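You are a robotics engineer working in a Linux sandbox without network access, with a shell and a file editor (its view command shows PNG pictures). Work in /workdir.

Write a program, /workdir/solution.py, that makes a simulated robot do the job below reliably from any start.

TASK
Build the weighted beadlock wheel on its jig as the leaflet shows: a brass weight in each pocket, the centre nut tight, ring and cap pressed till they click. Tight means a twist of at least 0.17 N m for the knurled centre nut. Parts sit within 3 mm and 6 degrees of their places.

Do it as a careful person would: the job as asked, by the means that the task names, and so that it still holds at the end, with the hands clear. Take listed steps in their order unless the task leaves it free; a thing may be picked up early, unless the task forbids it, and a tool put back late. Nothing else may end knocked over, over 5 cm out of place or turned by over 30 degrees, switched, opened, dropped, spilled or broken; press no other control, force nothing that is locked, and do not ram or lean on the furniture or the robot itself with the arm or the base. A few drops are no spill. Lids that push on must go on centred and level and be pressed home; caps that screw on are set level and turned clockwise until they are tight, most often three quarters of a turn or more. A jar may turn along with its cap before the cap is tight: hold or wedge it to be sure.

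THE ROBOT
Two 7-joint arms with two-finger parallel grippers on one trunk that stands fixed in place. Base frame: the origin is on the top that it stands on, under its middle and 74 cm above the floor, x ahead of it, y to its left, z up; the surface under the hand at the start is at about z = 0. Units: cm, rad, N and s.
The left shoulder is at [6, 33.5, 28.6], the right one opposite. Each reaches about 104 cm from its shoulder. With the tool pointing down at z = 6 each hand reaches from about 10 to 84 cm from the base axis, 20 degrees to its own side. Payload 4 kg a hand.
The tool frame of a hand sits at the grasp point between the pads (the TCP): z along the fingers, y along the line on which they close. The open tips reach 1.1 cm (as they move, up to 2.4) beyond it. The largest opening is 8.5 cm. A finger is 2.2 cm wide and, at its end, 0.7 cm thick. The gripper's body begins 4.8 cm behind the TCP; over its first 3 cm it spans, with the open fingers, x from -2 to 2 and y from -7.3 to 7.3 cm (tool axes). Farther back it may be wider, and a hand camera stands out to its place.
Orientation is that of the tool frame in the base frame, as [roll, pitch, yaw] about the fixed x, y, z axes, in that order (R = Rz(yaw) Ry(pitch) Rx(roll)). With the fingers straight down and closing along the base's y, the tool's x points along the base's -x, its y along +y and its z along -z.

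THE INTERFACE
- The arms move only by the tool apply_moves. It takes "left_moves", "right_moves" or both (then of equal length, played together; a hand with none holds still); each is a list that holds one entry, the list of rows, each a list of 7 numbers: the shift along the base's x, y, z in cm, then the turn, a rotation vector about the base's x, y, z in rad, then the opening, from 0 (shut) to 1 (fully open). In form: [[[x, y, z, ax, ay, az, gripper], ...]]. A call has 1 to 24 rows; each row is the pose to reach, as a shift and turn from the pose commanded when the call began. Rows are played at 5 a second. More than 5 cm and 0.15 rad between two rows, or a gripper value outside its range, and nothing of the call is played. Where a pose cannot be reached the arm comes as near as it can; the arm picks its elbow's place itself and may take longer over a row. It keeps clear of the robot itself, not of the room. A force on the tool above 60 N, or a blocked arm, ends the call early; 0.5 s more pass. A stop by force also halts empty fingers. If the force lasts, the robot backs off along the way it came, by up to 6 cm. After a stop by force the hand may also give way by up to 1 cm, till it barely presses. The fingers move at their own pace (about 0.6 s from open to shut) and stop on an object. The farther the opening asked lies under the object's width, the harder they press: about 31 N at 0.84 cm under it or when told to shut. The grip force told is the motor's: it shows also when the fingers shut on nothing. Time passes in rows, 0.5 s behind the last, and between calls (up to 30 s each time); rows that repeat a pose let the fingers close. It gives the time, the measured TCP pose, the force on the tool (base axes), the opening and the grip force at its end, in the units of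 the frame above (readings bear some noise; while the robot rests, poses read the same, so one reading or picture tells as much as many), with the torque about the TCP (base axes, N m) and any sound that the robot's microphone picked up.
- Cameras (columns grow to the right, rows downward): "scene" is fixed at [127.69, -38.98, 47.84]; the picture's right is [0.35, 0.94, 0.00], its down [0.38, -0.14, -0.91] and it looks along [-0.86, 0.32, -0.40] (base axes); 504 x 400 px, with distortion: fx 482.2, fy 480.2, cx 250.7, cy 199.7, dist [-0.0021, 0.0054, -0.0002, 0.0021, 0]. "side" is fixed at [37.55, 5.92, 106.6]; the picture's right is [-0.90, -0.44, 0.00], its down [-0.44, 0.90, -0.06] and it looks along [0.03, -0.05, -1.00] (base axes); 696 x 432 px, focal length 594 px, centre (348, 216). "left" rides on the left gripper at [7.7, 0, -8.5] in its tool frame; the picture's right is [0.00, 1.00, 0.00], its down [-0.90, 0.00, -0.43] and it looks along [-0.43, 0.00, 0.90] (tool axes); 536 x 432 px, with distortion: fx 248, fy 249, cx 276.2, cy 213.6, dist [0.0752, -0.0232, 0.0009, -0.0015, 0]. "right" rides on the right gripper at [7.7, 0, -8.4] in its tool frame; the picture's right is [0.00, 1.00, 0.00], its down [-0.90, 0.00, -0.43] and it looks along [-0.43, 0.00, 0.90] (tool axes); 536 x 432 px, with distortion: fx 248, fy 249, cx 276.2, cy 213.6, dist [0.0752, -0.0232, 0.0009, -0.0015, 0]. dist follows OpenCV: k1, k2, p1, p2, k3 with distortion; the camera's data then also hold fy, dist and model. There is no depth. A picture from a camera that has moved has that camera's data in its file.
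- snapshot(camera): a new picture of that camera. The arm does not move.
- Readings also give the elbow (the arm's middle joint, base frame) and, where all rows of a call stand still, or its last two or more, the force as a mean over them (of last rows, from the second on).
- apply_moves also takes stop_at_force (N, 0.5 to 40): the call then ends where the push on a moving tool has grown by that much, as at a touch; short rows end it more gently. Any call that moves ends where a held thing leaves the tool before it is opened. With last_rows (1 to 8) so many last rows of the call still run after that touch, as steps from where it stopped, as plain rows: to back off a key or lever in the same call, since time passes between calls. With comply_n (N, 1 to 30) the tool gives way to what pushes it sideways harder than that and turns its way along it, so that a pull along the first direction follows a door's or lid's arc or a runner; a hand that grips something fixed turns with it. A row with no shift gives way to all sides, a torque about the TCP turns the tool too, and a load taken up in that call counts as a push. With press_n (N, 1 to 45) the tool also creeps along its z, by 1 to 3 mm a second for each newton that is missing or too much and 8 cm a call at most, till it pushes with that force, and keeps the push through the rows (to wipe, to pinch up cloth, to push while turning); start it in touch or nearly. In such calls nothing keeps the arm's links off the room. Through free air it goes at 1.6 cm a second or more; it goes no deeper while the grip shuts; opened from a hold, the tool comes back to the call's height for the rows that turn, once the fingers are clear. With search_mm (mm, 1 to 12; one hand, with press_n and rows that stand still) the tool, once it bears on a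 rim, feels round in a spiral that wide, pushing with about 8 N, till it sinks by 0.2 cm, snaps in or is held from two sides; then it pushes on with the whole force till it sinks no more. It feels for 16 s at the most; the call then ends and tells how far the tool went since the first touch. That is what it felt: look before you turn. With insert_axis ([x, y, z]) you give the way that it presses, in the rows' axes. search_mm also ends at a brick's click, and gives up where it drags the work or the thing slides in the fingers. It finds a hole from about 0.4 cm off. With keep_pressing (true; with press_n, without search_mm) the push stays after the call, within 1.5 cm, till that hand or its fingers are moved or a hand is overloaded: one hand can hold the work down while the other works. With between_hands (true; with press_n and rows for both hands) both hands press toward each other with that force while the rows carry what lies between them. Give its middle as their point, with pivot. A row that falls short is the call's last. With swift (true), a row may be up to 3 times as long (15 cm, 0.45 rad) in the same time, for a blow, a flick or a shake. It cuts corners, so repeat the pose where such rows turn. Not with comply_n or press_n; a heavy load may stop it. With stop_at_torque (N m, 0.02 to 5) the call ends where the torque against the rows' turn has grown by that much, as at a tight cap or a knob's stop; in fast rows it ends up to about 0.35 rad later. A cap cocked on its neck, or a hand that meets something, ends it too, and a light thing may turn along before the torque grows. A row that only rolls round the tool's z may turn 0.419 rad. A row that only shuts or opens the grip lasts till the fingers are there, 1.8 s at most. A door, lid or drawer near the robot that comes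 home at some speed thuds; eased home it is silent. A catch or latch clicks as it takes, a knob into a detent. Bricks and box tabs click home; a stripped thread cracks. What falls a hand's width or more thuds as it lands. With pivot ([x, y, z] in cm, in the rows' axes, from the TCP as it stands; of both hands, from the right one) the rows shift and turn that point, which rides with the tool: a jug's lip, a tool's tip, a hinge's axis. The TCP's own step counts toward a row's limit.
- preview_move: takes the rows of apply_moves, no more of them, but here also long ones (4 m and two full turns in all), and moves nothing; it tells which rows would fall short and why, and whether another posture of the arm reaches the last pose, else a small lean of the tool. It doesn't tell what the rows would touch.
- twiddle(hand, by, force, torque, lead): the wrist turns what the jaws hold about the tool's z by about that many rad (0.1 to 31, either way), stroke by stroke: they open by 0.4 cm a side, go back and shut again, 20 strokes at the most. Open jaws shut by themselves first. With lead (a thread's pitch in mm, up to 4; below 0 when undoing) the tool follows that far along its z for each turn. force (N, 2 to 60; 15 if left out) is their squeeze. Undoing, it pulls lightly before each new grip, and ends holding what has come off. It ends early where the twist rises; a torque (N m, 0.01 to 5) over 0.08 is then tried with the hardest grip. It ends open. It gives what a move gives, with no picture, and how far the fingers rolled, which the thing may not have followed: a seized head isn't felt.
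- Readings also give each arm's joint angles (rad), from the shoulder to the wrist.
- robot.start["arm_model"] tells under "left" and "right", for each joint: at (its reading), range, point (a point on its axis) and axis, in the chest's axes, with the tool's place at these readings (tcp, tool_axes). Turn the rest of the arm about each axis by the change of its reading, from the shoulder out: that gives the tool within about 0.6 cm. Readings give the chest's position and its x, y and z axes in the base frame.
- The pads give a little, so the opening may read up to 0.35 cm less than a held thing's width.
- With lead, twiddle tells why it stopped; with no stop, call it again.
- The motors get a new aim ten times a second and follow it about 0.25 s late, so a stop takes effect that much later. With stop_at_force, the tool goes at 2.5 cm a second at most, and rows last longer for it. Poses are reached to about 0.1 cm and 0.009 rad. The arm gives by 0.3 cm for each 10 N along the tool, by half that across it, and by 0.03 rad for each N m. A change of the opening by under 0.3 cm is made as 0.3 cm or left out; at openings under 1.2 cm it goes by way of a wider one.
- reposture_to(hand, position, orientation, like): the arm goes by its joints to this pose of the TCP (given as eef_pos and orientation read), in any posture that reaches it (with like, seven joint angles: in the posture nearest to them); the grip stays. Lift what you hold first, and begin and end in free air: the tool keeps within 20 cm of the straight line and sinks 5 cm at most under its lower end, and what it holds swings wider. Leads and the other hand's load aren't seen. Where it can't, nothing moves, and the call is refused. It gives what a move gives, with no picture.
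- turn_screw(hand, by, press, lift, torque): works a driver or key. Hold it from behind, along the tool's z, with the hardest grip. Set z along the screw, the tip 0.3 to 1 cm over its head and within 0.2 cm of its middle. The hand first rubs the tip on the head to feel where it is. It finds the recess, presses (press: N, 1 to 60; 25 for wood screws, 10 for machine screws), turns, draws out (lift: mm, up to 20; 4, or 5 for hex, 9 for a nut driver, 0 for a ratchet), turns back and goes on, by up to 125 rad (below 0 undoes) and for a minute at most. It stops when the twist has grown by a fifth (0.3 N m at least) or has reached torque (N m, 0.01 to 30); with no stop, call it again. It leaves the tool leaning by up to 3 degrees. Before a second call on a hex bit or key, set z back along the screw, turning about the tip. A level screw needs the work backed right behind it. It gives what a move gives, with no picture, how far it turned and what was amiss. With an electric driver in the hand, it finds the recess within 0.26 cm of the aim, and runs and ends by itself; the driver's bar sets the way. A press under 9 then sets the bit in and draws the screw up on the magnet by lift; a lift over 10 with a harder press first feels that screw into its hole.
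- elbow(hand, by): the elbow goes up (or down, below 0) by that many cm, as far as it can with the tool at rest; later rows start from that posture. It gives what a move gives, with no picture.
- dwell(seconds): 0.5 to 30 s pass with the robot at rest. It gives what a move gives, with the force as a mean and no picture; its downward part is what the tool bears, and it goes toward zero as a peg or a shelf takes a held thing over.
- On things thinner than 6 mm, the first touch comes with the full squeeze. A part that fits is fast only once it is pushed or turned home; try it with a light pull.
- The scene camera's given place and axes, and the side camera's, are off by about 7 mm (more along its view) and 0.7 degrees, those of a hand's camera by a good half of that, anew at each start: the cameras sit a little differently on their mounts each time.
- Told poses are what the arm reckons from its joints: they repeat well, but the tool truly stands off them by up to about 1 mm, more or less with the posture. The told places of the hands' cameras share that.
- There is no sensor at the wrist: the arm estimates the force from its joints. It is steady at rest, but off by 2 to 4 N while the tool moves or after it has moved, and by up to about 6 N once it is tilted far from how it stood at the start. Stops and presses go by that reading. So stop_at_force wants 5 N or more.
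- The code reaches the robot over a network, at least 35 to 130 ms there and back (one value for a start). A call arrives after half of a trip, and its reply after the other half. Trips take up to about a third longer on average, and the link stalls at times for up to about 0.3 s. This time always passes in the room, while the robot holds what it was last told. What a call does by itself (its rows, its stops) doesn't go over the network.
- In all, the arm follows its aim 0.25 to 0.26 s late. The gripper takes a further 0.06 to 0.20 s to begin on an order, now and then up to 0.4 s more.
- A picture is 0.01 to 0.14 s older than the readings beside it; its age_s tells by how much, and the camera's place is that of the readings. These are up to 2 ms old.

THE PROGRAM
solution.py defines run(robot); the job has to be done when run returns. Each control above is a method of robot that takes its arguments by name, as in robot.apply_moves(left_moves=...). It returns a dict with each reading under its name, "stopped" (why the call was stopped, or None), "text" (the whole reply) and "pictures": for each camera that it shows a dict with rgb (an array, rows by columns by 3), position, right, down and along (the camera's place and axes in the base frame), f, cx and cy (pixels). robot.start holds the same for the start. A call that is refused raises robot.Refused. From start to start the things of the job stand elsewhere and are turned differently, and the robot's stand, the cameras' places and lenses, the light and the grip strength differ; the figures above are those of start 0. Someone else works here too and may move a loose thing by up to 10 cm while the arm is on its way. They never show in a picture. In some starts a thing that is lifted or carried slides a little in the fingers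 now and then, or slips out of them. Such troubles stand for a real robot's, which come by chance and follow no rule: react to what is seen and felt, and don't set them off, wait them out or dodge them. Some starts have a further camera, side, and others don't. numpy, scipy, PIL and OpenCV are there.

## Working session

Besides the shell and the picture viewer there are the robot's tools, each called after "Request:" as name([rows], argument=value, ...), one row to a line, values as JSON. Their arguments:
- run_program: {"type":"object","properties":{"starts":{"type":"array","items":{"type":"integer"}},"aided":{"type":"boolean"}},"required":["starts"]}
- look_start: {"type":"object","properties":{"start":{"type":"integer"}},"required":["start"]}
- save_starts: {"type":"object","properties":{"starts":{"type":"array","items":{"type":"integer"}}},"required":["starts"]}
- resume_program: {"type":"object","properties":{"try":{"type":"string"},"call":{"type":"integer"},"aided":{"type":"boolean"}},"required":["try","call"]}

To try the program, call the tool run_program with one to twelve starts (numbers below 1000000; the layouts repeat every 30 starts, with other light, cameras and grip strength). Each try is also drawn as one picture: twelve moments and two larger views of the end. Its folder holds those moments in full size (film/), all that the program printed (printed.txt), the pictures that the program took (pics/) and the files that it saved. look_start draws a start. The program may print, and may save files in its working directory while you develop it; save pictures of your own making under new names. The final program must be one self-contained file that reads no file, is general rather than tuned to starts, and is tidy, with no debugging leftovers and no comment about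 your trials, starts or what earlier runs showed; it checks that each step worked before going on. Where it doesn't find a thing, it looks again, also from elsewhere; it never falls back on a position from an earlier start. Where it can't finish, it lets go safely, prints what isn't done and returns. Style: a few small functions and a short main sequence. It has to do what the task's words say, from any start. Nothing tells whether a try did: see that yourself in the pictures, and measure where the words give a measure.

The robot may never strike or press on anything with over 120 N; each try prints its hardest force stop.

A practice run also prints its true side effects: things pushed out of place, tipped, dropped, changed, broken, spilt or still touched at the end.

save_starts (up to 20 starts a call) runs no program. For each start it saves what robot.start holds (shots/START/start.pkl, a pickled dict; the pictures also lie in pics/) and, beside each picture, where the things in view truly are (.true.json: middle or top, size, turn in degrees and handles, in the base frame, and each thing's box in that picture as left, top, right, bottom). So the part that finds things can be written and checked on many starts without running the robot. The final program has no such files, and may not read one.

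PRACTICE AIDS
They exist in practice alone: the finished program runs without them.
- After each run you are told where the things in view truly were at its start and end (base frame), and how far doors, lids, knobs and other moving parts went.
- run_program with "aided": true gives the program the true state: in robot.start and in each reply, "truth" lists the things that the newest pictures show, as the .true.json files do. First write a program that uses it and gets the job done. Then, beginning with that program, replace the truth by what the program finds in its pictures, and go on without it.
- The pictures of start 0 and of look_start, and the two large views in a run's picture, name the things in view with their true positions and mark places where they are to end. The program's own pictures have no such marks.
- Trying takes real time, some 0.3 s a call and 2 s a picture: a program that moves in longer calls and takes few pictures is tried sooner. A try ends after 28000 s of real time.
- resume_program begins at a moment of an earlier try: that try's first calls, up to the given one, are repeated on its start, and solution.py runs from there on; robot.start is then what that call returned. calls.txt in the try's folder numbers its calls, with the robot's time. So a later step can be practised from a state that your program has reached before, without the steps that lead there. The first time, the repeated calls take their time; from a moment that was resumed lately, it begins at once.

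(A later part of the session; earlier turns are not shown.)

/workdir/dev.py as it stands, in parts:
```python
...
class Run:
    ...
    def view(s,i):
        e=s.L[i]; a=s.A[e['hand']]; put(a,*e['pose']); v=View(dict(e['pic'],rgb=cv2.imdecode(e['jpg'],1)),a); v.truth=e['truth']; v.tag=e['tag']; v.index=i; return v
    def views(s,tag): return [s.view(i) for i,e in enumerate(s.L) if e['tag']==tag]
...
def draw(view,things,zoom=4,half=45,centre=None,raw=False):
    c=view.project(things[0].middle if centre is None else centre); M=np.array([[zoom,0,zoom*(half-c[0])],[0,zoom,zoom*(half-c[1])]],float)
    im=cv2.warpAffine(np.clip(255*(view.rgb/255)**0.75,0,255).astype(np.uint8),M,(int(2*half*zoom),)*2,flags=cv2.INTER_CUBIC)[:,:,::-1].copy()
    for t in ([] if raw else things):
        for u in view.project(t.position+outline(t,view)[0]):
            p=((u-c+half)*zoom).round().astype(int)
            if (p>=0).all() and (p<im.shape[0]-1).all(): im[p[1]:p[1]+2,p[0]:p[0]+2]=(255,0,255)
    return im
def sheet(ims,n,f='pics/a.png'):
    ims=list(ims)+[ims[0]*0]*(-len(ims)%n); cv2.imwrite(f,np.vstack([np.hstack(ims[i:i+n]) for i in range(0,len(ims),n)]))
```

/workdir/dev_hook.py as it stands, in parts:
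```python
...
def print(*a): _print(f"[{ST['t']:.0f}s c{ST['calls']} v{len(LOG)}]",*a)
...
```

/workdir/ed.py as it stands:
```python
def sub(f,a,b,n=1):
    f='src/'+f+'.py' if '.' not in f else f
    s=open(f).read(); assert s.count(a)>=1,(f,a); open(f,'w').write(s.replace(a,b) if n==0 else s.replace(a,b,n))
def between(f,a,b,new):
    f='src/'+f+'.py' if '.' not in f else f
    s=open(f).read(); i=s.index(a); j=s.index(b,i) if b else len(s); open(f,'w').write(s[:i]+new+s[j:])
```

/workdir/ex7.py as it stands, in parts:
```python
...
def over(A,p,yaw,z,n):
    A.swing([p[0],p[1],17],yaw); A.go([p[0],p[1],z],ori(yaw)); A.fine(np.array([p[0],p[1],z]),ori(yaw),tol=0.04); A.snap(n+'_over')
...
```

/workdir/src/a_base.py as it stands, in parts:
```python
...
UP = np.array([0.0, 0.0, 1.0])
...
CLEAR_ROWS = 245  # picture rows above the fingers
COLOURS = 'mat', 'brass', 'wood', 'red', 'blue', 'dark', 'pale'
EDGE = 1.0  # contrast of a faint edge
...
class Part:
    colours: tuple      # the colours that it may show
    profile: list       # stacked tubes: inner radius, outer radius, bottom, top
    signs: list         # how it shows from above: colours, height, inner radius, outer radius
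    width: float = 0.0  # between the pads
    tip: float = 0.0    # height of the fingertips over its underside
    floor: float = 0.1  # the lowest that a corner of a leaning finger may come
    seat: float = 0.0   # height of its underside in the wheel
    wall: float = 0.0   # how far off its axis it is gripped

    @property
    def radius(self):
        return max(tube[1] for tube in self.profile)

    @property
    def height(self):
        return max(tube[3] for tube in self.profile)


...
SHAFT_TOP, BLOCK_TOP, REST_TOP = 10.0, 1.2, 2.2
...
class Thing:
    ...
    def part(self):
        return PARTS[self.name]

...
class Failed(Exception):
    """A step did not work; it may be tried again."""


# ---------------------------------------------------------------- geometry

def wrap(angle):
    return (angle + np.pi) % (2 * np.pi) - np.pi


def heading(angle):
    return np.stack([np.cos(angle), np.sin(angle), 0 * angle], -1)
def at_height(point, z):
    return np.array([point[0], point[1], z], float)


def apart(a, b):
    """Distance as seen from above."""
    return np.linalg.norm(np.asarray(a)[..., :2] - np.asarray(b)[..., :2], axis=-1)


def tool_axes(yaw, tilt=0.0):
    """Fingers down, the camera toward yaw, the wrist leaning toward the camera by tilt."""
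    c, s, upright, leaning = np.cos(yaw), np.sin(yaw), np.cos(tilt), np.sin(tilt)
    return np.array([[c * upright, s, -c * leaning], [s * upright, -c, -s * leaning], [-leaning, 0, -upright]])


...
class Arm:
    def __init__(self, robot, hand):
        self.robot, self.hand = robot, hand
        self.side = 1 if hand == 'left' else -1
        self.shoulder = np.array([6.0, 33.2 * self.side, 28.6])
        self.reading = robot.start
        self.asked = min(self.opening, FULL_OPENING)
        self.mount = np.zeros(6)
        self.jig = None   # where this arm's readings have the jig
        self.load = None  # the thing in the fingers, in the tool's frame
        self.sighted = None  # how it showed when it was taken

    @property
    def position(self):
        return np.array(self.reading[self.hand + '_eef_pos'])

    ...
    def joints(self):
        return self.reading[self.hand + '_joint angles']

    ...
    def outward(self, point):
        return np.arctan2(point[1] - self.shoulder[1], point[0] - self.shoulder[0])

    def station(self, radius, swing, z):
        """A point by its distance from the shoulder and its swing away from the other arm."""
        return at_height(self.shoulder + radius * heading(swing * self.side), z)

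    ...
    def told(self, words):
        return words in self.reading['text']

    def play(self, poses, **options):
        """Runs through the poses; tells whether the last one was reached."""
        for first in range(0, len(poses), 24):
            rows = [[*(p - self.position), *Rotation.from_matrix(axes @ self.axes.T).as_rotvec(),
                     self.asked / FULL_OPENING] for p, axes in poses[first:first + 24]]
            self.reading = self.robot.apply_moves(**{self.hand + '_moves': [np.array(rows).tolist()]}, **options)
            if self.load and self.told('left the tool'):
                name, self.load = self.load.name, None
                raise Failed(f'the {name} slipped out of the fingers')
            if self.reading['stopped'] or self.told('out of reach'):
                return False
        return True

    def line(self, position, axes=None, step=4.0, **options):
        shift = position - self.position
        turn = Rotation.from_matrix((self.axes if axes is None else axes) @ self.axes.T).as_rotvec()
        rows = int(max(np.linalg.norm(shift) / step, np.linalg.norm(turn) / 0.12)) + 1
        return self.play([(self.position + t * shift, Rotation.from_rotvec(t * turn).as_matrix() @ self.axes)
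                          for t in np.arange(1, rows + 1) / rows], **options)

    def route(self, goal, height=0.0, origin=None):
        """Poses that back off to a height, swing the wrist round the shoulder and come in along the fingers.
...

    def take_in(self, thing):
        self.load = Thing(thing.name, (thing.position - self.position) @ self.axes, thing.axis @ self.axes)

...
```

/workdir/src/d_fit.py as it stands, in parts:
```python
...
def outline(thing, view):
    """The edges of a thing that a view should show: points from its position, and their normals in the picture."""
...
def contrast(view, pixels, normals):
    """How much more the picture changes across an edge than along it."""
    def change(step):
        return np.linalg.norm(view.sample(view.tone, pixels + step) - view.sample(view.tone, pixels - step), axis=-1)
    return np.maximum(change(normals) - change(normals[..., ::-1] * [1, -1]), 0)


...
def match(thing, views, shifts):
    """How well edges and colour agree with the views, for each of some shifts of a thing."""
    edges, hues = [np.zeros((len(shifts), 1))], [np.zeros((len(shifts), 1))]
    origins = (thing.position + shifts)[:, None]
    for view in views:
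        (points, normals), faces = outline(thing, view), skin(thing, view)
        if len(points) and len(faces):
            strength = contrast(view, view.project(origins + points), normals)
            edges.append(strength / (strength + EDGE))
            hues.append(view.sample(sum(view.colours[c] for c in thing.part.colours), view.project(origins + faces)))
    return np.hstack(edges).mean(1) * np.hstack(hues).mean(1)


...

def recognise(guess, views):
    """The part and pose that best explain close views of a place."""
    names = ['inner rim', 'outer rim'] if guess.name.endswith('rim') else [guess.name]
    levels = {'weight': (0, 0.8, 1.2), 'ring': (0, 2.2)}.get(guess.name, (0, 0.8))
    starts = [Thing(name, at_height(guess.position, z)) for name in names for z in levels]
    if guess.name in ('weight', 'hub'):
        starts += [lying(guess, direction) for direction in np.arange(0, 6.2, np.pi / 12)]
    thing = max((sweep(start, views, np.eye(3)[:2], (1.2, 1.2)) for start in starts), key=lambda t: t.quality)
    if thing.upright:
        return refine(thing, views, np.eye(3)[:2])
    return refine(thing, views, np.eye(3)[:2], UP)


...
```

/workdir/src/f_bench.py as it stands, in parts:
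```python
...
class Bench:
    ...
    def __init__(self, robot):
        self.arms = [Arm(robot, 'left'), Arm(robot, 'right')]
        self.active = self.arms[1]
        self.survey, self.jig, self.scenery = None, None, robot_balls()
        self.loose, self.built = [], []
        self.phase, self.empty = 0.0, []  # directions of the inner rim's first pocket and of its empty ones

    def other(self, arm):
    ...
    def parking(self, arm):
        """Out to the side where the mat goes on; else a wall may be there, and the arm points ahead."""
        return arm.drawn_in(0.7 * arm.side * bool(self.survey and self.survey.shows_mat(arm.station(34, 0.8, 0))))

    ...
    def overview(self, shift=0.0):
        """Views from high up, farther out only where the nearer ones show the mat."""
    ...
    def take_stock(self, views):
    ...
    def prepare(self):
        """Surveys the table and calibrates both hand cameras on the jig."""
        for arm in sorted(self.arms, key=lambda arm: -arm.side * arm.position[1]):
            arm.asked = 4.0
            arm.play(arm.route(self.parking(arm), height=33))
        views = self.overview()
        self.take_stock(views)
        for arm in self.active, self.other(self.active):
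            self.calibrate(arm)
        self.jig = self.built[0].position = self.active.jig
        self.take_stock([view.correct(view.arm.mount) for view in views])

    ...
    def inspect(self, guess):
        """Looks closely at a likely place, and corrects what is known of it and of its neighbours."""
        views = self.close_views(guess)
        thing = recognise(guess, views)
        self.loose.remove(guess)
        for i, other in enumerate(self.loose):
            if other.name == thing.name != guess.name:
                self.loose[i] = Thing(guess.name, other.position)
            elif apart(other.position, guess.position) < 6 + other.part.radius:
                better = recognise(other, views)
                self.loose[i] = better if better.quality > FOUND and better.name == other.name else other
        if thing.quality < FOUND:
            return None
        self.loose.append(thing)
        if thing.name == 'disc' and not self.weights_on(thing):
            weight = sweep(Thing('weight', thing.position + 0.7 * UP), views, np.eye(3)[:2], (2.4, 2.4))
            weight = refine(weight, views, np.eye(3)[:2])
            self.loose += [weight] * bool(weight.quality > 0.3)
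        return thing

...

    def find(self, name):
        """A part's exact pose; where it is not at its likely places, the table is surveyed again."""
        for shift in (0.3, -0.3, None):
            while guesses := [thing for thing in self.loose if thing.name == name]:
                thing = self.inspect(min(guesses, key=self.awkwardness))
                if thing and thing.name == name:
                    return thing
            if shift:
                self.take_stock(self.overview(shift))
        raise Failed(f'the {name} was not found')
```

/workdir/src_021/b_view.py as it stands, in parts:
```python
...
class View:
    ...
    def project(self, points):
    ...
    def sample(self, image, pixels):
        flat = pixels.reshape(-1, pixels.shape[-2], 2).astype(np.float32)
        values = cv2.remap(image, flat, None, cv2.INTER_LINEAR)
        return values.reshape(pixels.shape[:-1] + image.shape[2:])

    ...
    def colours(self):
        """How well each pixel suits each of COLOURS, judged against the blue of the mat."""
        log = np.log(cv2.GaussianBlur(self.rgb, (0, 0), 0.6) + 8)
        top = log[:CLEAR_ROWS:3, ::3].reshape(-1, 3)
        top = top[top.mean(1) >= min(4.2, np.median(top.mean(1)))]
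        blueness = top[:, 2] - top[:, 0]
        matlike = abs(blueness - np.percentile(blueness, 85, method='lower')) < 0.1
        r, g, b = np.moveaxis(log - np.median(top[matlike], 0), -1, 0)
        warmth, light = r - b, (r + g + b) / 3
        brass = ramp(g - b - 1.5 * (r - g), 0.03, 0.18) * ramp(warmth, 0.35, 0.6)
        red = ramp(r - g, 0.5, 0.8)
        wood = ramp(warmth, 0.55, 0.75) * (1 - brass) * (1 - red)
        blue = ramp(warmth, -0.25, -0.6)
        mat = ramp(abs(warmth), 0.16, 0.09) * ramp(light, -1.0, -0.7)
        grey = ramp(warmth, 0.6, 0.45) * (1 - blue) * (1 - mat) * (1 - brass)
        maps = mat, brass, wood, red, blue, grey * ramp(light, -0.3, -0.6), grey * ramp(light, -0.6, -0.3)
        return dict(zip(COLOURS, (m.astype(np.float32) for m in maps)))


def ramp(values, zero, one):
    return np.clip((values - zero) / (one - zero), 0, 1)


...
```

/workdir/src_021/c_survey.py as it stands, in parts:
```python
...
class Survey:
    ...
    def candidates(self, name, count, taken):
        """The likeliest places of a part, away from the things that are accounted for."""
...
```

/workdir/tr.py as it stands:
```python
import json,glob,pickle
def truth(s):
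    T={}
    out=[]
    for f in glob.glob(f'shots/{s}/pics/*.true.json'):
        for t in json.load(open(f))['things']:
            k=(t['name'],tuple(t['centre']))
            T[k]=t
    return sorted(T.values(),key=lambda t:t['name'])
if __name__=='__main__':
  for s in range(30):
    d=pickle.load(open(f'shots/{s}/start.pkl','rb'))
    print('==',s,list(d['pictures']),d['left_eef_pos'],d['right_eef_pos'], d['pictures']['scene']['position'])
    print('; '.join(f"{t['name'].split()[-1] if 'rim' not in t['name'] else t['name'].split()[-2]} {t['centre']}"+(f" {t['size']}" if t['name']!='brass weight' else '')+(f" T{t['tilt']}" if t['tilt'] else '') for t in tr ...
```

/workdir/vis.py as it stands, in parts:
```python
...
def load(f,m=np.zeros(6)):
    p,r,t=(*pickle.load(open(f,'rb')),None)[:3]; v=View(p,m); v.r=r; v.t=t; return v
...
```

```bash
cd /workdir; cut -c1-330 runs/024_start13/log.txt
```

```text
[0s c1 v1] after search [ 32.05 -10.4    8.22] [-0.8, 0.4, 0.3] 1.08 [('hex hub', [30.6, -10.0, 6.1], -149.0, 1), ('brass disc', [30.5, -10.0, 3.7], 9.0, 1), ('inner rim', [30.6, -10.0, 4.9], -138.0, 1), ('brass weight', [32.1, -10.5, 5.6], 152.0, 1)]
[326s c3 v2] after feel [ 32.08 -10.39   9.  ] [-0.5, 0.5, -2.3] 1.08 [('hex hub', [30.7, -10.0, 6.2], -149.0, 3), ('brass disc', [30.6, -10.0, 3.7], 9.0, 3), ('inner rim', [30.7, -10.0, 5.0], -137.0, 3), ('brass weight', [32.2, -10.4, 6.4], 152.0, 2)]
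[328s c5 v3] opened [ 32.07 -10.4    9.  ] [0.2, 0.6, -2.1] 1.68 [('hex hub', [30.5, -10.0, 6.1], -150.0, 0), ('brass disc', [30.5, -10.0, 3.7], 9.0, 0), ('inner rim', [30.5, -10.0, 4.9], -137.0, 0), ('brass weight', [32.0, -10.5, 5.5], 151.0, 0)]
[328s c7 v4] z9.6 [ 32.02 -10.43   9.67] [0.8, 0.2, -0.4] 1.68 [('hex hub', [30.5, -10.0, 6.1], -150.0, 0), ('brass disc', [30.5, -10.0, 3.7], 9.0, 0), ('inner rim', [30.5, -10.0, 4.9], -137.0, 0), ('brass weight', [32.0, -10.5, 5.5], 151.0, 0)]
[329s c9 v5] z10.2 [ 32.02 -10.42  10.19] [1.1, 2.0, -1.4] 1.68 [('hex hub', [30.5, -10.0, 6.1], -150.0, 0), ('brass disc', [30.5, -10.0, 3.7], 9.0, 0), ('inner rim', [30.5, -10.0, 4.9], -137.0, 0), ('brass weight', [32.0, -10.5, 5.5], 151.0, 0)]
[330s c11 v6] z11 [ 32.04 -10.39  10.99] [1.6, -0.4, 0.2] 1.68 [('hex hub', [30.5, -10.0, 6.1], -150.0, 0), ('brass disc', [30.5, -10.0, 3.7], 9.0, 0), ('inner rim', [30.5, -10.0, 4.9], -137.0, 0), ('brass weight', [32.0, -10.5, 5.5], 151.0, 0)]
[331s c13 v7] z12 [ 32.   -10.38  12.01] [0.6, 1.4, -1.1] 1.68 [('hex hub', [30.5, -10.0, 6.1], -150.0, 0), ('brass disc', [30.5, -10.0, 3.7], 9.0, 0), ('inner rim', [30.5, -10.0, 4.9], -137.0, 0), ('brass weight', [32.0, -10.5, 5.5], 151.0, 0)]
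[332s c15 v8] z13 [ 32.02 -10.41  13.  ] [-1.5, 1.7, -0.3] 1.68 [('hex hub', [30.5, -10.0, 6.1], -150.0, 0), ('brass disc', [30.5, -10.0, 3.7], 9.0, 0), ('inner rim', [30.5, -10.0, 4.9], -137.0, 0), ('brass weight', [32.0, -10.5, 5.5], 151.0, 0)]
[333s c17 v9] z15 [ 32.12 -10.4   15.02] [0.8, 1.8, -0.1] 1.68 [('hex hub', [30.5, -10.0, 6.1], -150.0, 0), ('brass disc', [30.5, -10.0, 3.7], 9.0, 0), ('inner rim', [30.5, -10.0, 4.9], -137.0, 0), ('brass weight', [32.0, -10.5, 5.5], 151.0, 0)]
[333s c17 v9] wall 24 cpu 1
```

```bash
cd /workdir && for s in 9 12 15 14; do echo "-- $s"; sed -n '/== nut/,/== cap/p' runs/022_start$s/log.txt | cut -c1-260 | grep -v "inspect\|sight" | head -20; done; for s in 9 12 15 14; do grep -B1 "lower" runs/022_start$s/log.txt | grep -v "^--" | grep lower | cut -d']' -f2- | tr '\n' ' '; echo; done
```

```text
-- 9
[942s c543 v145] == nut
[960s c555 v149]   picked right rel0.0 tilt0 off0 gap1.1 o2.3 load nut[-0.04  0.    2.59] ax[ 0.   -0.01 -1.  ] q0.00
[967s c561 v150]   lower True [-0.   -0.01  0.04]
[1017s c562 v150]     ~ twiddle r {'by': 12.5, 'lead': 1.25, 'force': 15, 'torque': 0.25} [30.43, -0.01, 12.19] F [2.6, -0.4, -0.8] ['fingers rolled: 12.497', 'strokes: 5'] 
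[1075s c564 v150]     ~ twiddle r {'by': 12.5, 'lead': 1.25, 'force': 15, 'torque': 0.25} [30.52, -0.07, 11.98] F [1.6, 0.2, -2.0] ['fingers rolled: 12.497', 'strokes: 5'] 
[1133s c566 v150]     ~ twiddle r {'by': 12.5, 'lead': 1.25, 'force': 15, 'torque': 0.25} [30.53, 0.01, 11.72] F [1.2, -0.7, -1.5] ['fingers rolled: 12.497', 'strokes: 5'] 
[1148s c568 v150]     ~ twiddle r {'by': 12.5, 'lead': 1.25, 'force': 15, 'torque': 0.25} [30.52, 0.05, 11.67] F [4.1, -1.6, -2.2] ['fingers rolled: 0.768', 'strokes: 2', 'stopped: the twist at the wrist rose to the torque asked for'] 
[1162s c570 v150]     ~ twiddle r {'by': 12.5, 'lead': 1.25, 'force': 15, 'torque': 0.29} [30.49, -0.03, 11.66] F [0.8, 0.3, -2.4] ['fingers rolled: 0.384', 'strokes: 2', 'stopped: the twist at the wrist rose to the torque asked for'] 
[1164s c572 v150] == cap
-- 12
[947s c603 v137] == nut
[966s c617 v141]   picked left rel0.0 tilt0 off0 gap1.1 o2.33 load nut[0.01 0.   2.52] ax[-0. -0. -1.] q0.00
[973s c623 v142]     ~  l  [30.51, 0.11, 12.24] F [-0.8, 1.2, -0.9] ['stopped in row 5 (left hand): F'] 
[973s c623 v142]   lower True [-0.04  0.05  0.02]
[1021s c624 v142]     ~ twiddle l {'by': 12.5, 'lead': 1.25, 'force': 15, 'torque': 0.25} [30.54, 0.02, 11.97] F [1.2, -1.1, -1.5] ['fingers rolled: 12.497', 'strokes: 5'] 
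[1079s c626 v142]     ~ twiddle l {'by': 12.5, 'lead': 1.25, 'force': 15, 'torque': 0.25} [30.59, 0.04, 11.74] F [0.5, -0.6, -0.8] ['fingers rolled: 12.497', 'strokes: 5'] 
[1137s c628 v142]     ~ twiddle l {'by': 12.5, 'lead': 1.25, 'force': 15, 'torque': 0.25} [30.57, 0.01, 11.52] F [-0.5, -0.5, -1.3] ['fingers rolled: 12.497', 'strokes: 5'] 
[1152s c630 v142]     ~ twiddle l {'by': 12.5, 'lead': 1.25, 'force': 15, 'torque': 0.25} [30.49, 0.04, 11.55] F [0.6, -0.3, -1.8] ['fingers rolled: 0.646', 'strokes: 2', 'stopped: the twist at the wrist rose to the torque asked for'] 
[1168s c632 v142]     ~ twiddle l {'by': 12.5, 'lead': 1.25, 'force': 15, 'torque': 0.29} [30.59, -0.01, 11.54] F [0.6, 0.1, -1.2] ['fingers rolled: 0.96', 'strokes: 2', 'stopped: the twist at the wrist rose to the torque asked for'] 
[1170s c634 v142] == cap
-- 15
[724s c419 v108] == nut
[752s c435 v112]   picked left rel0.0 tilt0 off0 gap1.1 o2.3 load nut[-0.05  0.    2.6 ] ax[-0.  0. -1.] q0.00
[758s c441 v113]     ~  l  [30.66, -10.01, 12.55] F [0.2, -0.9, 0.8] ['stopped in row 5 (left hand): F'] 
[776s c443 v113]     ~  l {'press_n': 10, 'search_mm': 3} [30.53, -9.85, 12.56] F [1.4, -2.0, 7.5] ['the left tool went since the first touch: [-0.08, 0.17, 0.01]'] 
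[777s c444 v113]     ~  l  [30.55, -9.92, 12.51] F [1.5, -1.4, -1.4] ['stopped in row 2 (left hand): F'] 
[794s c445 v113]     ~  l {'press_n': 10, 'search_mm': 3} [30.76, -10.09, 12.12] F [-2.0, -0.1, 8.0] ['the left tool went since the first touch: [0.2, -0.12, -0.17]'] 
[795s c446 v113]   lower True [ 0.21 -0.17 -0.18]
[843s c447 v113]     ~ twiddle l {'by': 12.5, 'lead': 1.25, 'force': 15, 'torque': 0.25} [30.61, -10.01, 11.83] F [0.6, -0.8, -0.7] ['fingers rolled: 12.497', 'strokes: 5'] 
[901s c449 v113]     ~ twiddle l {'by': 12.5, 'lead': 1.25, 'force': 15, 'torque': 0.25} [30.55, -10.04, 11.73] F [0.6, -0.7, 0.9] ['fingers rolled: 12.497', 'strokes: 5'] 
[958s c451 v113]     ~ twiddle l {'by': 12.5, 'lead': 1.25, 'force': 15, 'torque': 0.25} [30.57, -9.92, 11.55] F [0.8, -0.3, 1.5] ['fingers rolled: 12.497', 'strokes: 5'] 
[973s c453 v113]     ~ twiddle l {'by': 12.5, 'lead': 1.25, 'force': 15, 'torque': 0.25} [30.52, -9.91, 11.54] F [0.5, -2.0, -0.3] ['fingers rolled: 0.489', 'strokes: 2', 'stopped: the twist at the wrist rose to the torque asked for'] 
[987s c455 v113]     ~ twiddle l {'by': 12.5, 'lead': 1.25, 'force': 15, 'torque': 0.29} [30.57, -9.99, 11.53] F [0.8, -2.2, 1.2] ['fingers rolled: 0.349', 'strokes: 2', 'stopped: the twist at the wrist rose to the torque asked for'] 
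[989s c457 v113] == cap
-- 14
[731s c421 v108] == nut
[750s c434 v112]   picked right rel0.0 tilt0.35 off0 gap1.1 o2.36 load nut[0.67 0.   2.64] ax[-0.35 -0.   -0.94] q0.00
[756s c437 v112]     ~  r  [26.31, -27.91, 2.72] F [-1.2, -0.7, 1.1] ['stopped in row 9 (right hand): F'] 
[758s c439 v112]   put down nut[ 26. -28.   0.] q0.00
[788s c453 v116]   picked left rel0.0 tilt0 off0 gap1.1 o2.36 load nut[0.   0.   2.57] ax[ 0. -0. -1.] q0.00
[793s c457 v117]     ~  l  [30.54, -10.02, 12.54] F [-0.4, -1.5, 1.6] ['stopped in row 5 (left hand): F'] 
[795s c458 v117]     ~  l  [30.54, -9.99, 12.54] F [-0.7, -1.8, 1.3] ['stopped in row 2 (left hand): F'] 
[812s c459 v117]     ~  l {'press_n': 10, 'search_mm': 3} [30.59, -10.23, 12.45] F [0.9, 1.0, 7.0] ['the left tool went since the first touch: [0.01, -0.18, -0.11]'] 
[813s c460 v117]   lower True [ 0.12 -0.3   0.07]
[835s c461 v117]     ~ twiddle l {'by': 12.5, 'lead': 1.25, 'force': 15, 'torque': 0.25} [30.37, -9.91, 12.06] F [0.2, -0.4, 0.4] ['heard: thud, thud', 'fingers rolled: 3.491', 'strokes: 2', 'stopped: the grip shut on nothing'] 
[881s c463 v117]     ~ twiddle l {'by': 12.5, 'lead': 1.25, 'force': 15, 'torque': 0.25} [30.45, -10.02, 12.39] F [0.1, -1.3, -0.5] ['fingers rolled: 4.974', 'strokes: 4', 'stopped: the grip shut on nothing'] 
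[884s c465 v117]     ~ twiddle l {'by': 12.5, 'lead': 1.25, 'force': 15, 'torque': 0.25} [30.59, -9.98, 12.39] F [-1.3, -1.8, -0.9] ['fingers rolled: 0.0', 'strokes: 0', 'stopped: the jaws are shut, and hold nothing'] 
[932s c467 v117]     ~ twiddle l {'by': 12.5, 'lead': 1.25, 'force': 15, 'torque': 0.25} [30.51, -10.0, 12.38] F [0.6, -0.6, 0.5] ['fingers rolled: 5.62', 'strokes: 4', 'stopped: the grip shut on nothing'] 
[973s c469 v117]     ~ twiddle l {'by': 12.5, 'lead': 1.25, 'force': 15, 'torque': 0.25} [30.34, -10.04, 12.4] F [0.1, -1.1, -0.8] ['fingers rolled: 0.803', 'strokes: 4', 'stopped: it turns too hard, or the strokes slip, at about 0.12 N m'] 
[976s c471 v117]     ~ twiddle l {'by': 12.5, 'lead': 1.25, 'force': 15, 'torque': 0.25} [30.5, -9.95, 12.39] F [0.5, -0.8, -0.2] ['fingers rolled: 0.0', 'strokes: 0', 'stopped: the jaws are shut, and hold nothing'] 
[980s c473 v117]     ~ twiddle l {'by': 12.5, 'lead': 1.25, 'force': 15, 'torque': 0.25} [30.5, -9.95, 12.39] F [0.1, -0.8, 0.4] ['fingers rolled: 0.0', 'strokes: 0', 'stopped: the jaws are shut, and hold nothing'] 
[984s c475 v117]     ~ twiddle l {'by': 12.5, 'lead': 1.25, 'force': 15, 'torque': 0.25} [30.5, -9.94, 12.39] F [-0.7, 0.2, 0.2] ['fingers rolled: 0.0', 'strokes: 0', 'stopped: the jaws are shut, and hold nothing'] 
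[988s c477 v117]     ~ twiddle l {'by': 12.5, 'lead': 1.25, 'force': 15, 'torque': 0.25} [30.59, -9.98, 12.4] F [-0.8, 0.9, 0.1] ['fingers rolled: 0.0', 'strokes: 0', 'stopped: the jaws are shut, and hold nothing'] 
[990s c479 v117] Trying again: the nut did not come tight.
[990s c479 v117] == nut
   lower True [-0.01  0.06  0.  ]    lower True [ 0.    0.19 -0.01]    lower True [0.01 0.   0.01]    lower True [-0.11 -0.03 -0.15]    lower True [-0.01 -0.   -0.13]    lower True [-0.01  0.06 -0.06]    lower False [0.13 0.88 0.3 ]    lower True [ 0.16  0.47 -0.16]    lower True [ 0.02  0.03 -0.07]    lower True [ 0.    0.04 -0.06]    lower True [-0.06  0.01 -0.  ]    lower True [ 0.04 -0.03  0.01]    lower True [ 0.04 -0.03 -0.02]    lower True [-0.02 -0.05  0.14]    lower True [-0.   -0.01  0.04] 
   lower True [ 0.03 -0.04  0.02]    lower True [ 0.04  0.   -0.01]    lower True [ 0.01  0.01 -0.  ]    lower True [-0.02 -0.   -0.08]    lower True [-0.01  0.04 -0.13]    lower True [ 0.08  0.03 -0.14]    lower True [ 0.01 -0.03 -0.09]    lower True [-0.02 -0.04 -0.07]    lower True [ 0.2  -0.1  -0.14]    lower True [-0.01  0.02 -0.02]    lower True [-0.06 -0.11 -0.  ]    lower True [-0.01 -0.05  0.03]    lower True [-0.03 -0.03  0.03]    lower True [-0.04  0.05  0.02] 
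   lower True [-0.18 -0.01 -0.1 ]    lower True [-0.05  0.05 -0.01]    lower True [-0.01  0.02 -0.  ]    lower True [ 0.39 -0.15 -0.2 ]    lower True [ 0.19  0.1  -0.11]    lower True [-0.01 -0.03 -0.18]    lower True [ 0.02 -0.03 -0.07]    lower True [ 0.05  0.02 -0.01]    lower True [-0.01  0.05 -0.08]    lower True [-0.    0.01 -0.  ]    lower True [0.01 0.02 0.01]    lower True [-0.02 -0.01 -0.07]    lower True [0.04 0.04 0.  ]    lower True [ 0.21 -0.17 -0.18] 
   lower True [ 0.08 -0.05 -0.02]    lower True [-0.03 -0.04 -0.01]    lower True [-0.   -0.02 -0.01]    lower True [-0.    0.01 -0.16]    lower True [ 0.02 -0.22 -0.14]    lower True [-0.07 -0.12 -0.12]    lower True [ 0.09 -0.05 -0.06]    lower True [-0.15 -0.15 -0.13]    lower True [-0.03 -0.   -0.12]    lower True [ 0.01 -0.02 -0.  ]    lower True [-0.03 -0.02  0.03]    lower True [-0.01  0.04 -0.01]    lower True [0.01 0.03 0.02]    lower True [ 0.12 -0.3   0.07] 
```

```bash
cd /workdir && cat > /tmp/t.py <<'E'
import pickle,numpy as np,glob
from scipy.spatial.transform import Rotation as R
from scipy.optimize import least_squares
np.set_printoptions(precision=2,suppress=True,linewidth=200)
exec(open('dev.py').read())
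for L in (1,2,6,22,25):
    f=glob.glob(f'shots/{L}/start.pkl')
    if not f: continue
    s=pickle.load(open(f[0],'rb'))
    print(L,[ (s[h+'_joint angles'],s[h+'_eef_pos']) for h in('left','right')])
s=pickle.load(open('shots/0/start.pkl','rb'))
for h,side in(('left',1),('right',-1)):
    M=s['arm_model'][h]; print(h,M.keys() if isinstance(M,dict) else type(M))
    print(M if h=='left' else '')
E
timeout 60 python3 /tmp/t.py | cut -c1-1500
```

```text
1 [([0.41, 0.503, -0.346, 1.4, 0.171, 1.269, 2.374], [45.8, 4.18, 25.36]), ([2.098, -0.557, 1.285, 1.778, 0.532, 1.541, 2.265], [37.45, -26.7, 33.09])]
2 [([2.34, -0.86, 1.41, 1.693, 0.846, 1.611, 2.175], [46.13, 28.72, 27.3]), ([0.215, 0.36, -0.445, 1.384, 0.154, 1.431, 2.485], [44.66, -10.97, 32.86])]
6 [([0.422, 0.192, -0.291, 1.52, 0.056, 1.438, 2.424], [36.45, 9.33, 34.84]), ([1.969, -0.565, 1.185, 1.812, 0.52, 1.566, 2.292], [35.73, -28.94, 33.65])]
22 [([0.435, 0.183, -0.265, 1.527, 0.049, 1.438, 2.438], [36.36, 9.68, 34.93]), ([2.117, -0.522, 1.311, 1.716, 0.503, 1.571, 2.297], [37.97, -26.02, 34.79])]
25 [([0.311, 0.18, -0.4, 1.536, 0.07, 1.438, 2.424], [36.22, 10.4, 35.03]), ([2.115, -0.513, 1.311, 1.702, 0.494, 1.581, 2.306], [37.97, -25.95, 35.24])]
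left dict_keys(['at', 'range', 'point', 'axis', 'slides', 'tcp', 'tool_axes'])
{'at': [-0.01274, 0.25063, -0.49044, 1.67098, 0.12357, 1.2514, 2.63841], 'range': [[-3.05433, 3.05433], [-2.19911, 2.19911], [-3.05433, 3.05433], [0.03491, 2.53073], [-3.05433, 3.05433], [-2.04204, 2.04204], [-3.05433, 3.05433]], 'point': [[6.0, 33.0, -12.83], [5.99, 33.54, 0.0], [11.2, 34.24, 20.38], [16.14, 33.74, 40.84], [33.18, 23.63, 34.36], [41.98, 18.76, 31.02], [41.96, 18.75, 14.28]], 'axis': [[0.0, 0.0, -1.0], [-0.0127, 0.9999, 0.0], [0.248, 0.0031, 0.9688], [0.445, 0.8879, -0.1168], [0.8314, -0.4581, -0.3146], [0.4827, 0.8758, 0.0002], [-0.0004, 0.0005, -1.0]], 'slides': [False, False, False, False, False, False, False], 'tcp': [41.96, 18.76, 0.07], 'tool_axes': [[-1.0, 0.0004, 0.0004], [0.0004, 1.0, 0.0005], [-0.0004, 0.0005, -1.0]]}
right dict_keys(['at', 'range', 'point', 'axis', 'slides', 'tcp', 'tool_axes'])
```

```bash
cd /workdir && grep -h "heard" runs/022_start*/log.txt | grep -o "heard: [a-z, ]*" | sort | uniq -c; grep -n "moved" runs/022_start10/log.txt | head -3; cat > /tmp/t.py <<'E'
exec(open('dev.py').read())
R=Run('runs/022_start10'); ims=[]
idx=[i for i,e in enumerate(R.L) if e['tag']=='hover weight'][-3:]+[i for i,e in enumerate(R.L) if e['tag'].startswith('close weight')][-3:]
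for i in idx:
    v=R.view(i); c=min([np.array(t['centre']) for t in v.truth if t['name']=='brass weight'],key=lambda c:apart(c,v.hand[0]))
    t=Thing('weight',c-1.1*UP); ims.append(draw(v,[t],zoom=4,half=35,raw=True))
    p=v.project(t.position+2.2*UP).round().astype(int); print(i,v.rgb[p[1],p[0]],np.median(v.rgb[:245].reshape(-1,3),0),(v.rgb[:245].min(2)>235).mean(),match(t,[v],np.zeros((1,3))))
sheet(ims,3)
E
timeout 100 python3 /tmp/t.py
```

```text
      7 heard: snap
      1 heard: thud, thud
40:[307s c176 v57] Trying again: the weight has moved.
43:[318s c182 v60] Trying again: the weight has moved.
46:[328s c188 v63] Trying again: the weight has moved.
65 [255. 254. 248.] [142. 155. 163.] 0.002954614681693573 [0.11]
68 [255. 255. 238.] [134. 146. 154.] 0.0029698446542796224 [0.12]
71 [255. 255. 241.] [135. 148. 156.] 0.0034038988729820285 [0.11]
67 [253. 190.  69.] [150. 164. 173.] 0.0001903746573256168 [0.49]
69 [254. 199.  71.] [165. 179. 189.] 0.0010204081632653062 [0.49]
70 [133.  95.  25.] [135. 148. 157.] 0.0 [0.45]
```

View /workdir/pics/a.png

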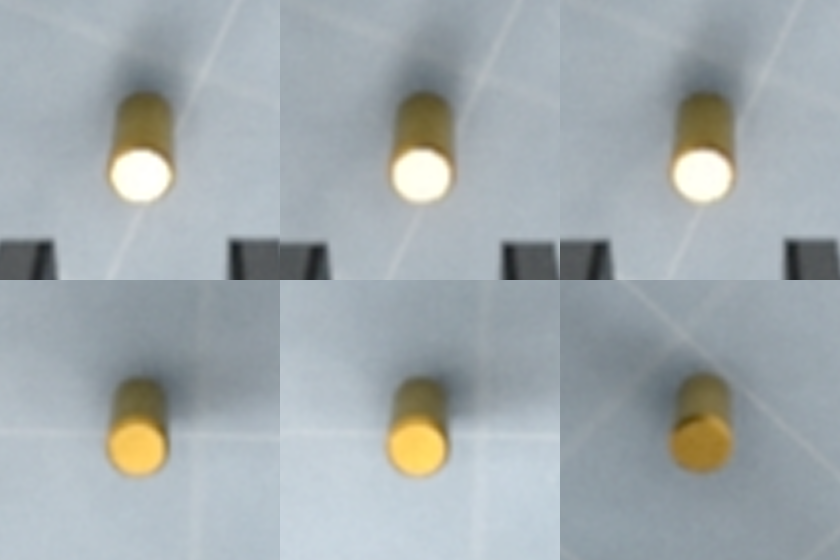

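```bash
cd /workdir && cat ed.py && cat > /tmp/e.py <<'E'
import sys; sys.path.insert(0,'.')
from ed import *
# ---- arm
sub('a_base',"COLOURS = 'mat', 'brass', 'wood', 'red', 'blue', 'dark', 'pale'","COLOURS = 'mat', 'brass', 'wood', 'red', 'blue', 'dark', 'pale', 'glare'")
sub('a_base','''    """A step did not work; it may be tried again."""
''','''    """A step did not work; it may be tried again."""


class Dropped(Failed):
    """A part fell, and has to be looked for."""


class Missing(Exception):
    """A part is nowhere to be seen."""
''')
sub('a_base',"        self.sighted = None  # how it showed when it was taken\n","        self.sighted = None  # how it showed when it was taken\n        self.clicks = 0\n")
sub('a_base','''            if self.load and self.told('left the tool'):
                name, self.load = self.load.name, None
                raise Failed(''','''            self.clicks += self.told('snap')
            if self.load and self.told('left the tool'):
                name, self.load = self.load.name, None
                raise Dropped(''')
sub('a_base','''    @property
    def held(self):''','''    def rise_to(self, z):
        for _ in range(3):
            if self.position[2] < z - 0.3:
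                self.line(at_height(self.position, z), step=1.5)

    def unfold(self):
        """Brings an arm whose shoulder is turned over backward into the usual posture."""
        if self.joints[1] < -0.1 or abs(self.joints[0]) > 1.7:
            self.rise_to(36)
            place = self.station(38, -0.2, 38)
            orientation = Rotation.from_matrix(tool_axes(self.outward(place))).as_euler('xyz')
            self.reading = self.robot.reposture_to(hand=self.hand, position=place.tolist(),
                                                   orientation=orientation.tolist(), like=[0.2, 0.3, 0, 1.3, 0, 1.5, 0])

    @property
    def held(self):''')
sub('a_base','''    def take_in(self, thing):''','''    def over(self, point):
        """How far the load stands over a point; the readings leave out that the arm gives under a push."""
        return self.held.position[2] + 0.02 * self.reading[self.hand + '_wrist_force'][2] - point[2]

    def take_in(self, thing):''')
sub('b_view','''        maps = mat, brass, wood, red, blue, grey * ramp(light, -0.3, -0.6), grey * ramp(light, -0.6, -0.3)
''','''        glare = ramp(self.rgb.min(-1), 180, 220) * ramp(self.rgb[..., 0], 235, 250)
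        maps = mat, brass, wood, red, blue, grey * ramp(light, -0.3, -0.6), grey * ramp(light, -0.6, -0.3), glare
''')
sub('d_fit','''            hues.append(view.sample(sum(view.colours[c] for c in thing.part.colours), view.project(origins + faces)))
''','''            suits = np.maximum(sum(view.colours[name] for name in thing.part.colours), view.colours['glare'])
            hues.append(view.sample(suits, view.project(origins + faces)))
''')
sub('d_fit','''def recognise(guess, views):''','''def recognise(guess, views, jig):''')
sub('d_fit','''    levels = {'weight': (0, 0.8, 1.2), 'ring': (0, 2.2)}.get(guess.name, (0, 0.8))
''','''    levels = {'weight': [0, 0.8, BLOCK_TOP], 'ring': [0, REST_TOP]}.get(guess.name, [0])
    levels += [0.8] * bool(guess.name != 'weight' and apart(guess.position, jig) < 5.5)
''')
sub('f_bench','recognise(guess, views)','recognise(guess, views, self.jig)')
sub('f_bench','recognise(other, views)','recognise(other, views, self.jig)')
sub('f_bench',"        self.phase, self.empty = 0.0, []  # directions of the inner rim's first pocket and of its empty ones\n",
"        self.pockets, self.filled = np.arange(6) * np.pi / 3, np.zeros(6, bool)  # directions, and which hold a weight\n")
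sub('f_bench','''            arm.play(arm.route(self.parking(arm), height=33))
''','''            arm.unfold()
            arm.play(arm.route(self.parking(arm), height=33))
''')
between('f_bench','    def find(self, name):','@@END','''    def find(self, name):
        """A part's exact pose; where it is not at its likely places, the table is surveyed again."""
        spare = []
        for shift in (0.3, -0.3, 0.15, None):
            while (guesses := [thing for thing in self.loose if thing.name == name]) or spare:
                if not guesses:
                    self.loose.append(spare.pop(0))
                elif (thing := self.inspect(min(guesses, key=self.awkwardness))) and thing.name == name:
                    return thing
            if shift:
                self.take_stock(self.overview(shift))
                spare = self.survey.candidates(name, 2, self.loose + self.built)
        raise Missing(f'the {name} was not found')
''') if False else None
s=open('src/f_bench.py').read(); i=s.index('    def find(self, name):')
open('src/f_bench.py','w').write(s[:i]+'''    def find(self, name):
        """A part's exact pose; where it is not at its likely places, the table is surveyed again."""
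        spare = []
        for shift in (0.3, -0.3, 0.15, None):
            while (guesses := [thing for thing in self.loose if thing.name == name]) or spare:
                if not guesses:
                    self.loose.append(spare.pop(0))
                elif (thing := self.inspect(min(guesses, key=self.awkwardness))) and thing.name == name:
                    return thing
            if shift:
                self.take_stock(self.overview(shift))
                spare = self.survey.candidates(name, 2, self.loose + self.built)
        raise Missing(f'the {name} was not found')
''')
E
python3 /tmp/e.py && cat > /tmp/t.py <<'E'
exec(open('dev.py').read())
import collections
out=[]
for d in sorted(glob.glob('runs/022_start*')):
    if not glob.glob(d+'/views.pkl'): continue
    R=Run(d); prev=None
    for i,e in enumerate(R.L):
        if not e['tag'].startswith('inhand'): 
            if e['tag'].startswith('hover'): prev=None
            continue
        v=R.view(i); a=v.arm; n,p,ax=e['load']; a.load=Thing(n,p,ax)
        if prev is None: prev=v,a.held; continue
        out.append((d[-2:],i,n,prev[0],prev[1],v,a.held))
sh=np.arange(-40,41)*0.03
def curve(v,t,dz=0,hue=True):
    t=Thing(t.name,t.position+dz*UP,t.axis)
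    if hue: return ndimage.gaussian_filter1d(match(t,[v],sh[:,None]*v.hand[1][:,0]),1)
    pts,nm=outline(t,v); s=contrast(v,v.project((t.position+sh[:,None]*v.hand[1][:,0])[:,None]+pts),nm)
    return ndimage.gaussian_filter1d((s/(s+EDGE)).mean(1),1)
res=collections.defaultdict(list)
for d,i,n,v0,t0,v1,t1 in out:
    row=[]
    for hue in (True,False):
        c0=curve(v0,t0,0,hue); k=np.where(abs(sh)<=0.2,c0,0).argmax()
        for dz in (0,0.35,0.7):
            c=curve(v1,t1,dz,hue); near=abs(sh-sh[k])<=0.1
            row.append(c[near].max()/c.max())
    res[n].append(row)
for n,r in res.items():
    r=np.array(r); print(f'{n:10s}',len(r),'hue: still min',r[:,0].min().round(2),'slid.35 med',np.median(r[:,1]).round(2),'slid.7 med',np.median(r[:,2]).round(2),'| edges',r[:,3].min().round(2),np.median(r[:,4]).round(2),np.median(r[:,5]).round(2), np.sort(r[:,0])[:4])
E
timeout 500 python3 -u /tmp/t.py
```

```text
def sub(f,a,b,n=1):
    f='src/'+f+'.py' if '.' not in f else f
    s=open(f).read(); assert s.count(a)>=1,(f,a); open(f,'w').write(s.replace(a,b) if n==0 else s.replace(a,b,n))
def between(f,a,b,new):
    f='src/'+f+'.py' if '.' not in f else f
    s=open(f).read(); i=s.index(a); j=s.index(b,i) if b else len(s); open(f,'w').write(s[:i]+new+s[j:])
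hub        10 hue: still min 0.99 slid.35 med 0.97 slid.7 med 0.82 | edges 0.99 0.98 0.89 [0.99 1.   1.   1.  ]
disc       6 hue: still min 1.0 slid.35 med 0.9 slid.7 med 0.79 | edges 1.0 0.82 0.71 [1. 1. 1. 1.]
inner rim  6 hue: still min 1.0 slid.35 med 0.96 slid.7 med 0.75 | edges 1.0 0.95 0.81 [1. 1. 1. 1.]
weight     34 hue: still min 0.9 slid.35 med 0.78 slid.7 med 0.41 | edges 0.8 0.8 0.68 [0.9  0.9  0.96 0.97]
plate      4 hue: still min 1.0 slid.35 med 0.86 slid.7 med 0.84 | edges 1.0 0.78 0.72 [1. 1. 1. 1.]
tyre       4 hue: still min 0.98 slid.35 med 1.0 slid.7 med 0.98 | edges 1.0 0.96 0.86 [0.98 1.   1.   1.  ]
outer rim  4 hue: still min 1.0 slid.35 med 0.87 slid.7 med 0.7 | edges 1.0 0.85 0.75 [1. 1. 1. 1.]
ring       4 hue: still min 1.0 slid.35 med 0.73 slid.7 med 0.7 | edges 1.0 0.71 0.76 [1. 1. 1. 1.]
nut        4 hue: still min 1.0 slid.35 med 0.68 slid.7 med 0.6 | edges 1.0 0.68 0.6 [1. 1. 1. 1.]
cap        3 hue: still min 0.99 slid.35 med 0.78 slid.7 med 0.76 | edges 0.99 0.79 0.75 [0.99 1.   1.  ]
```

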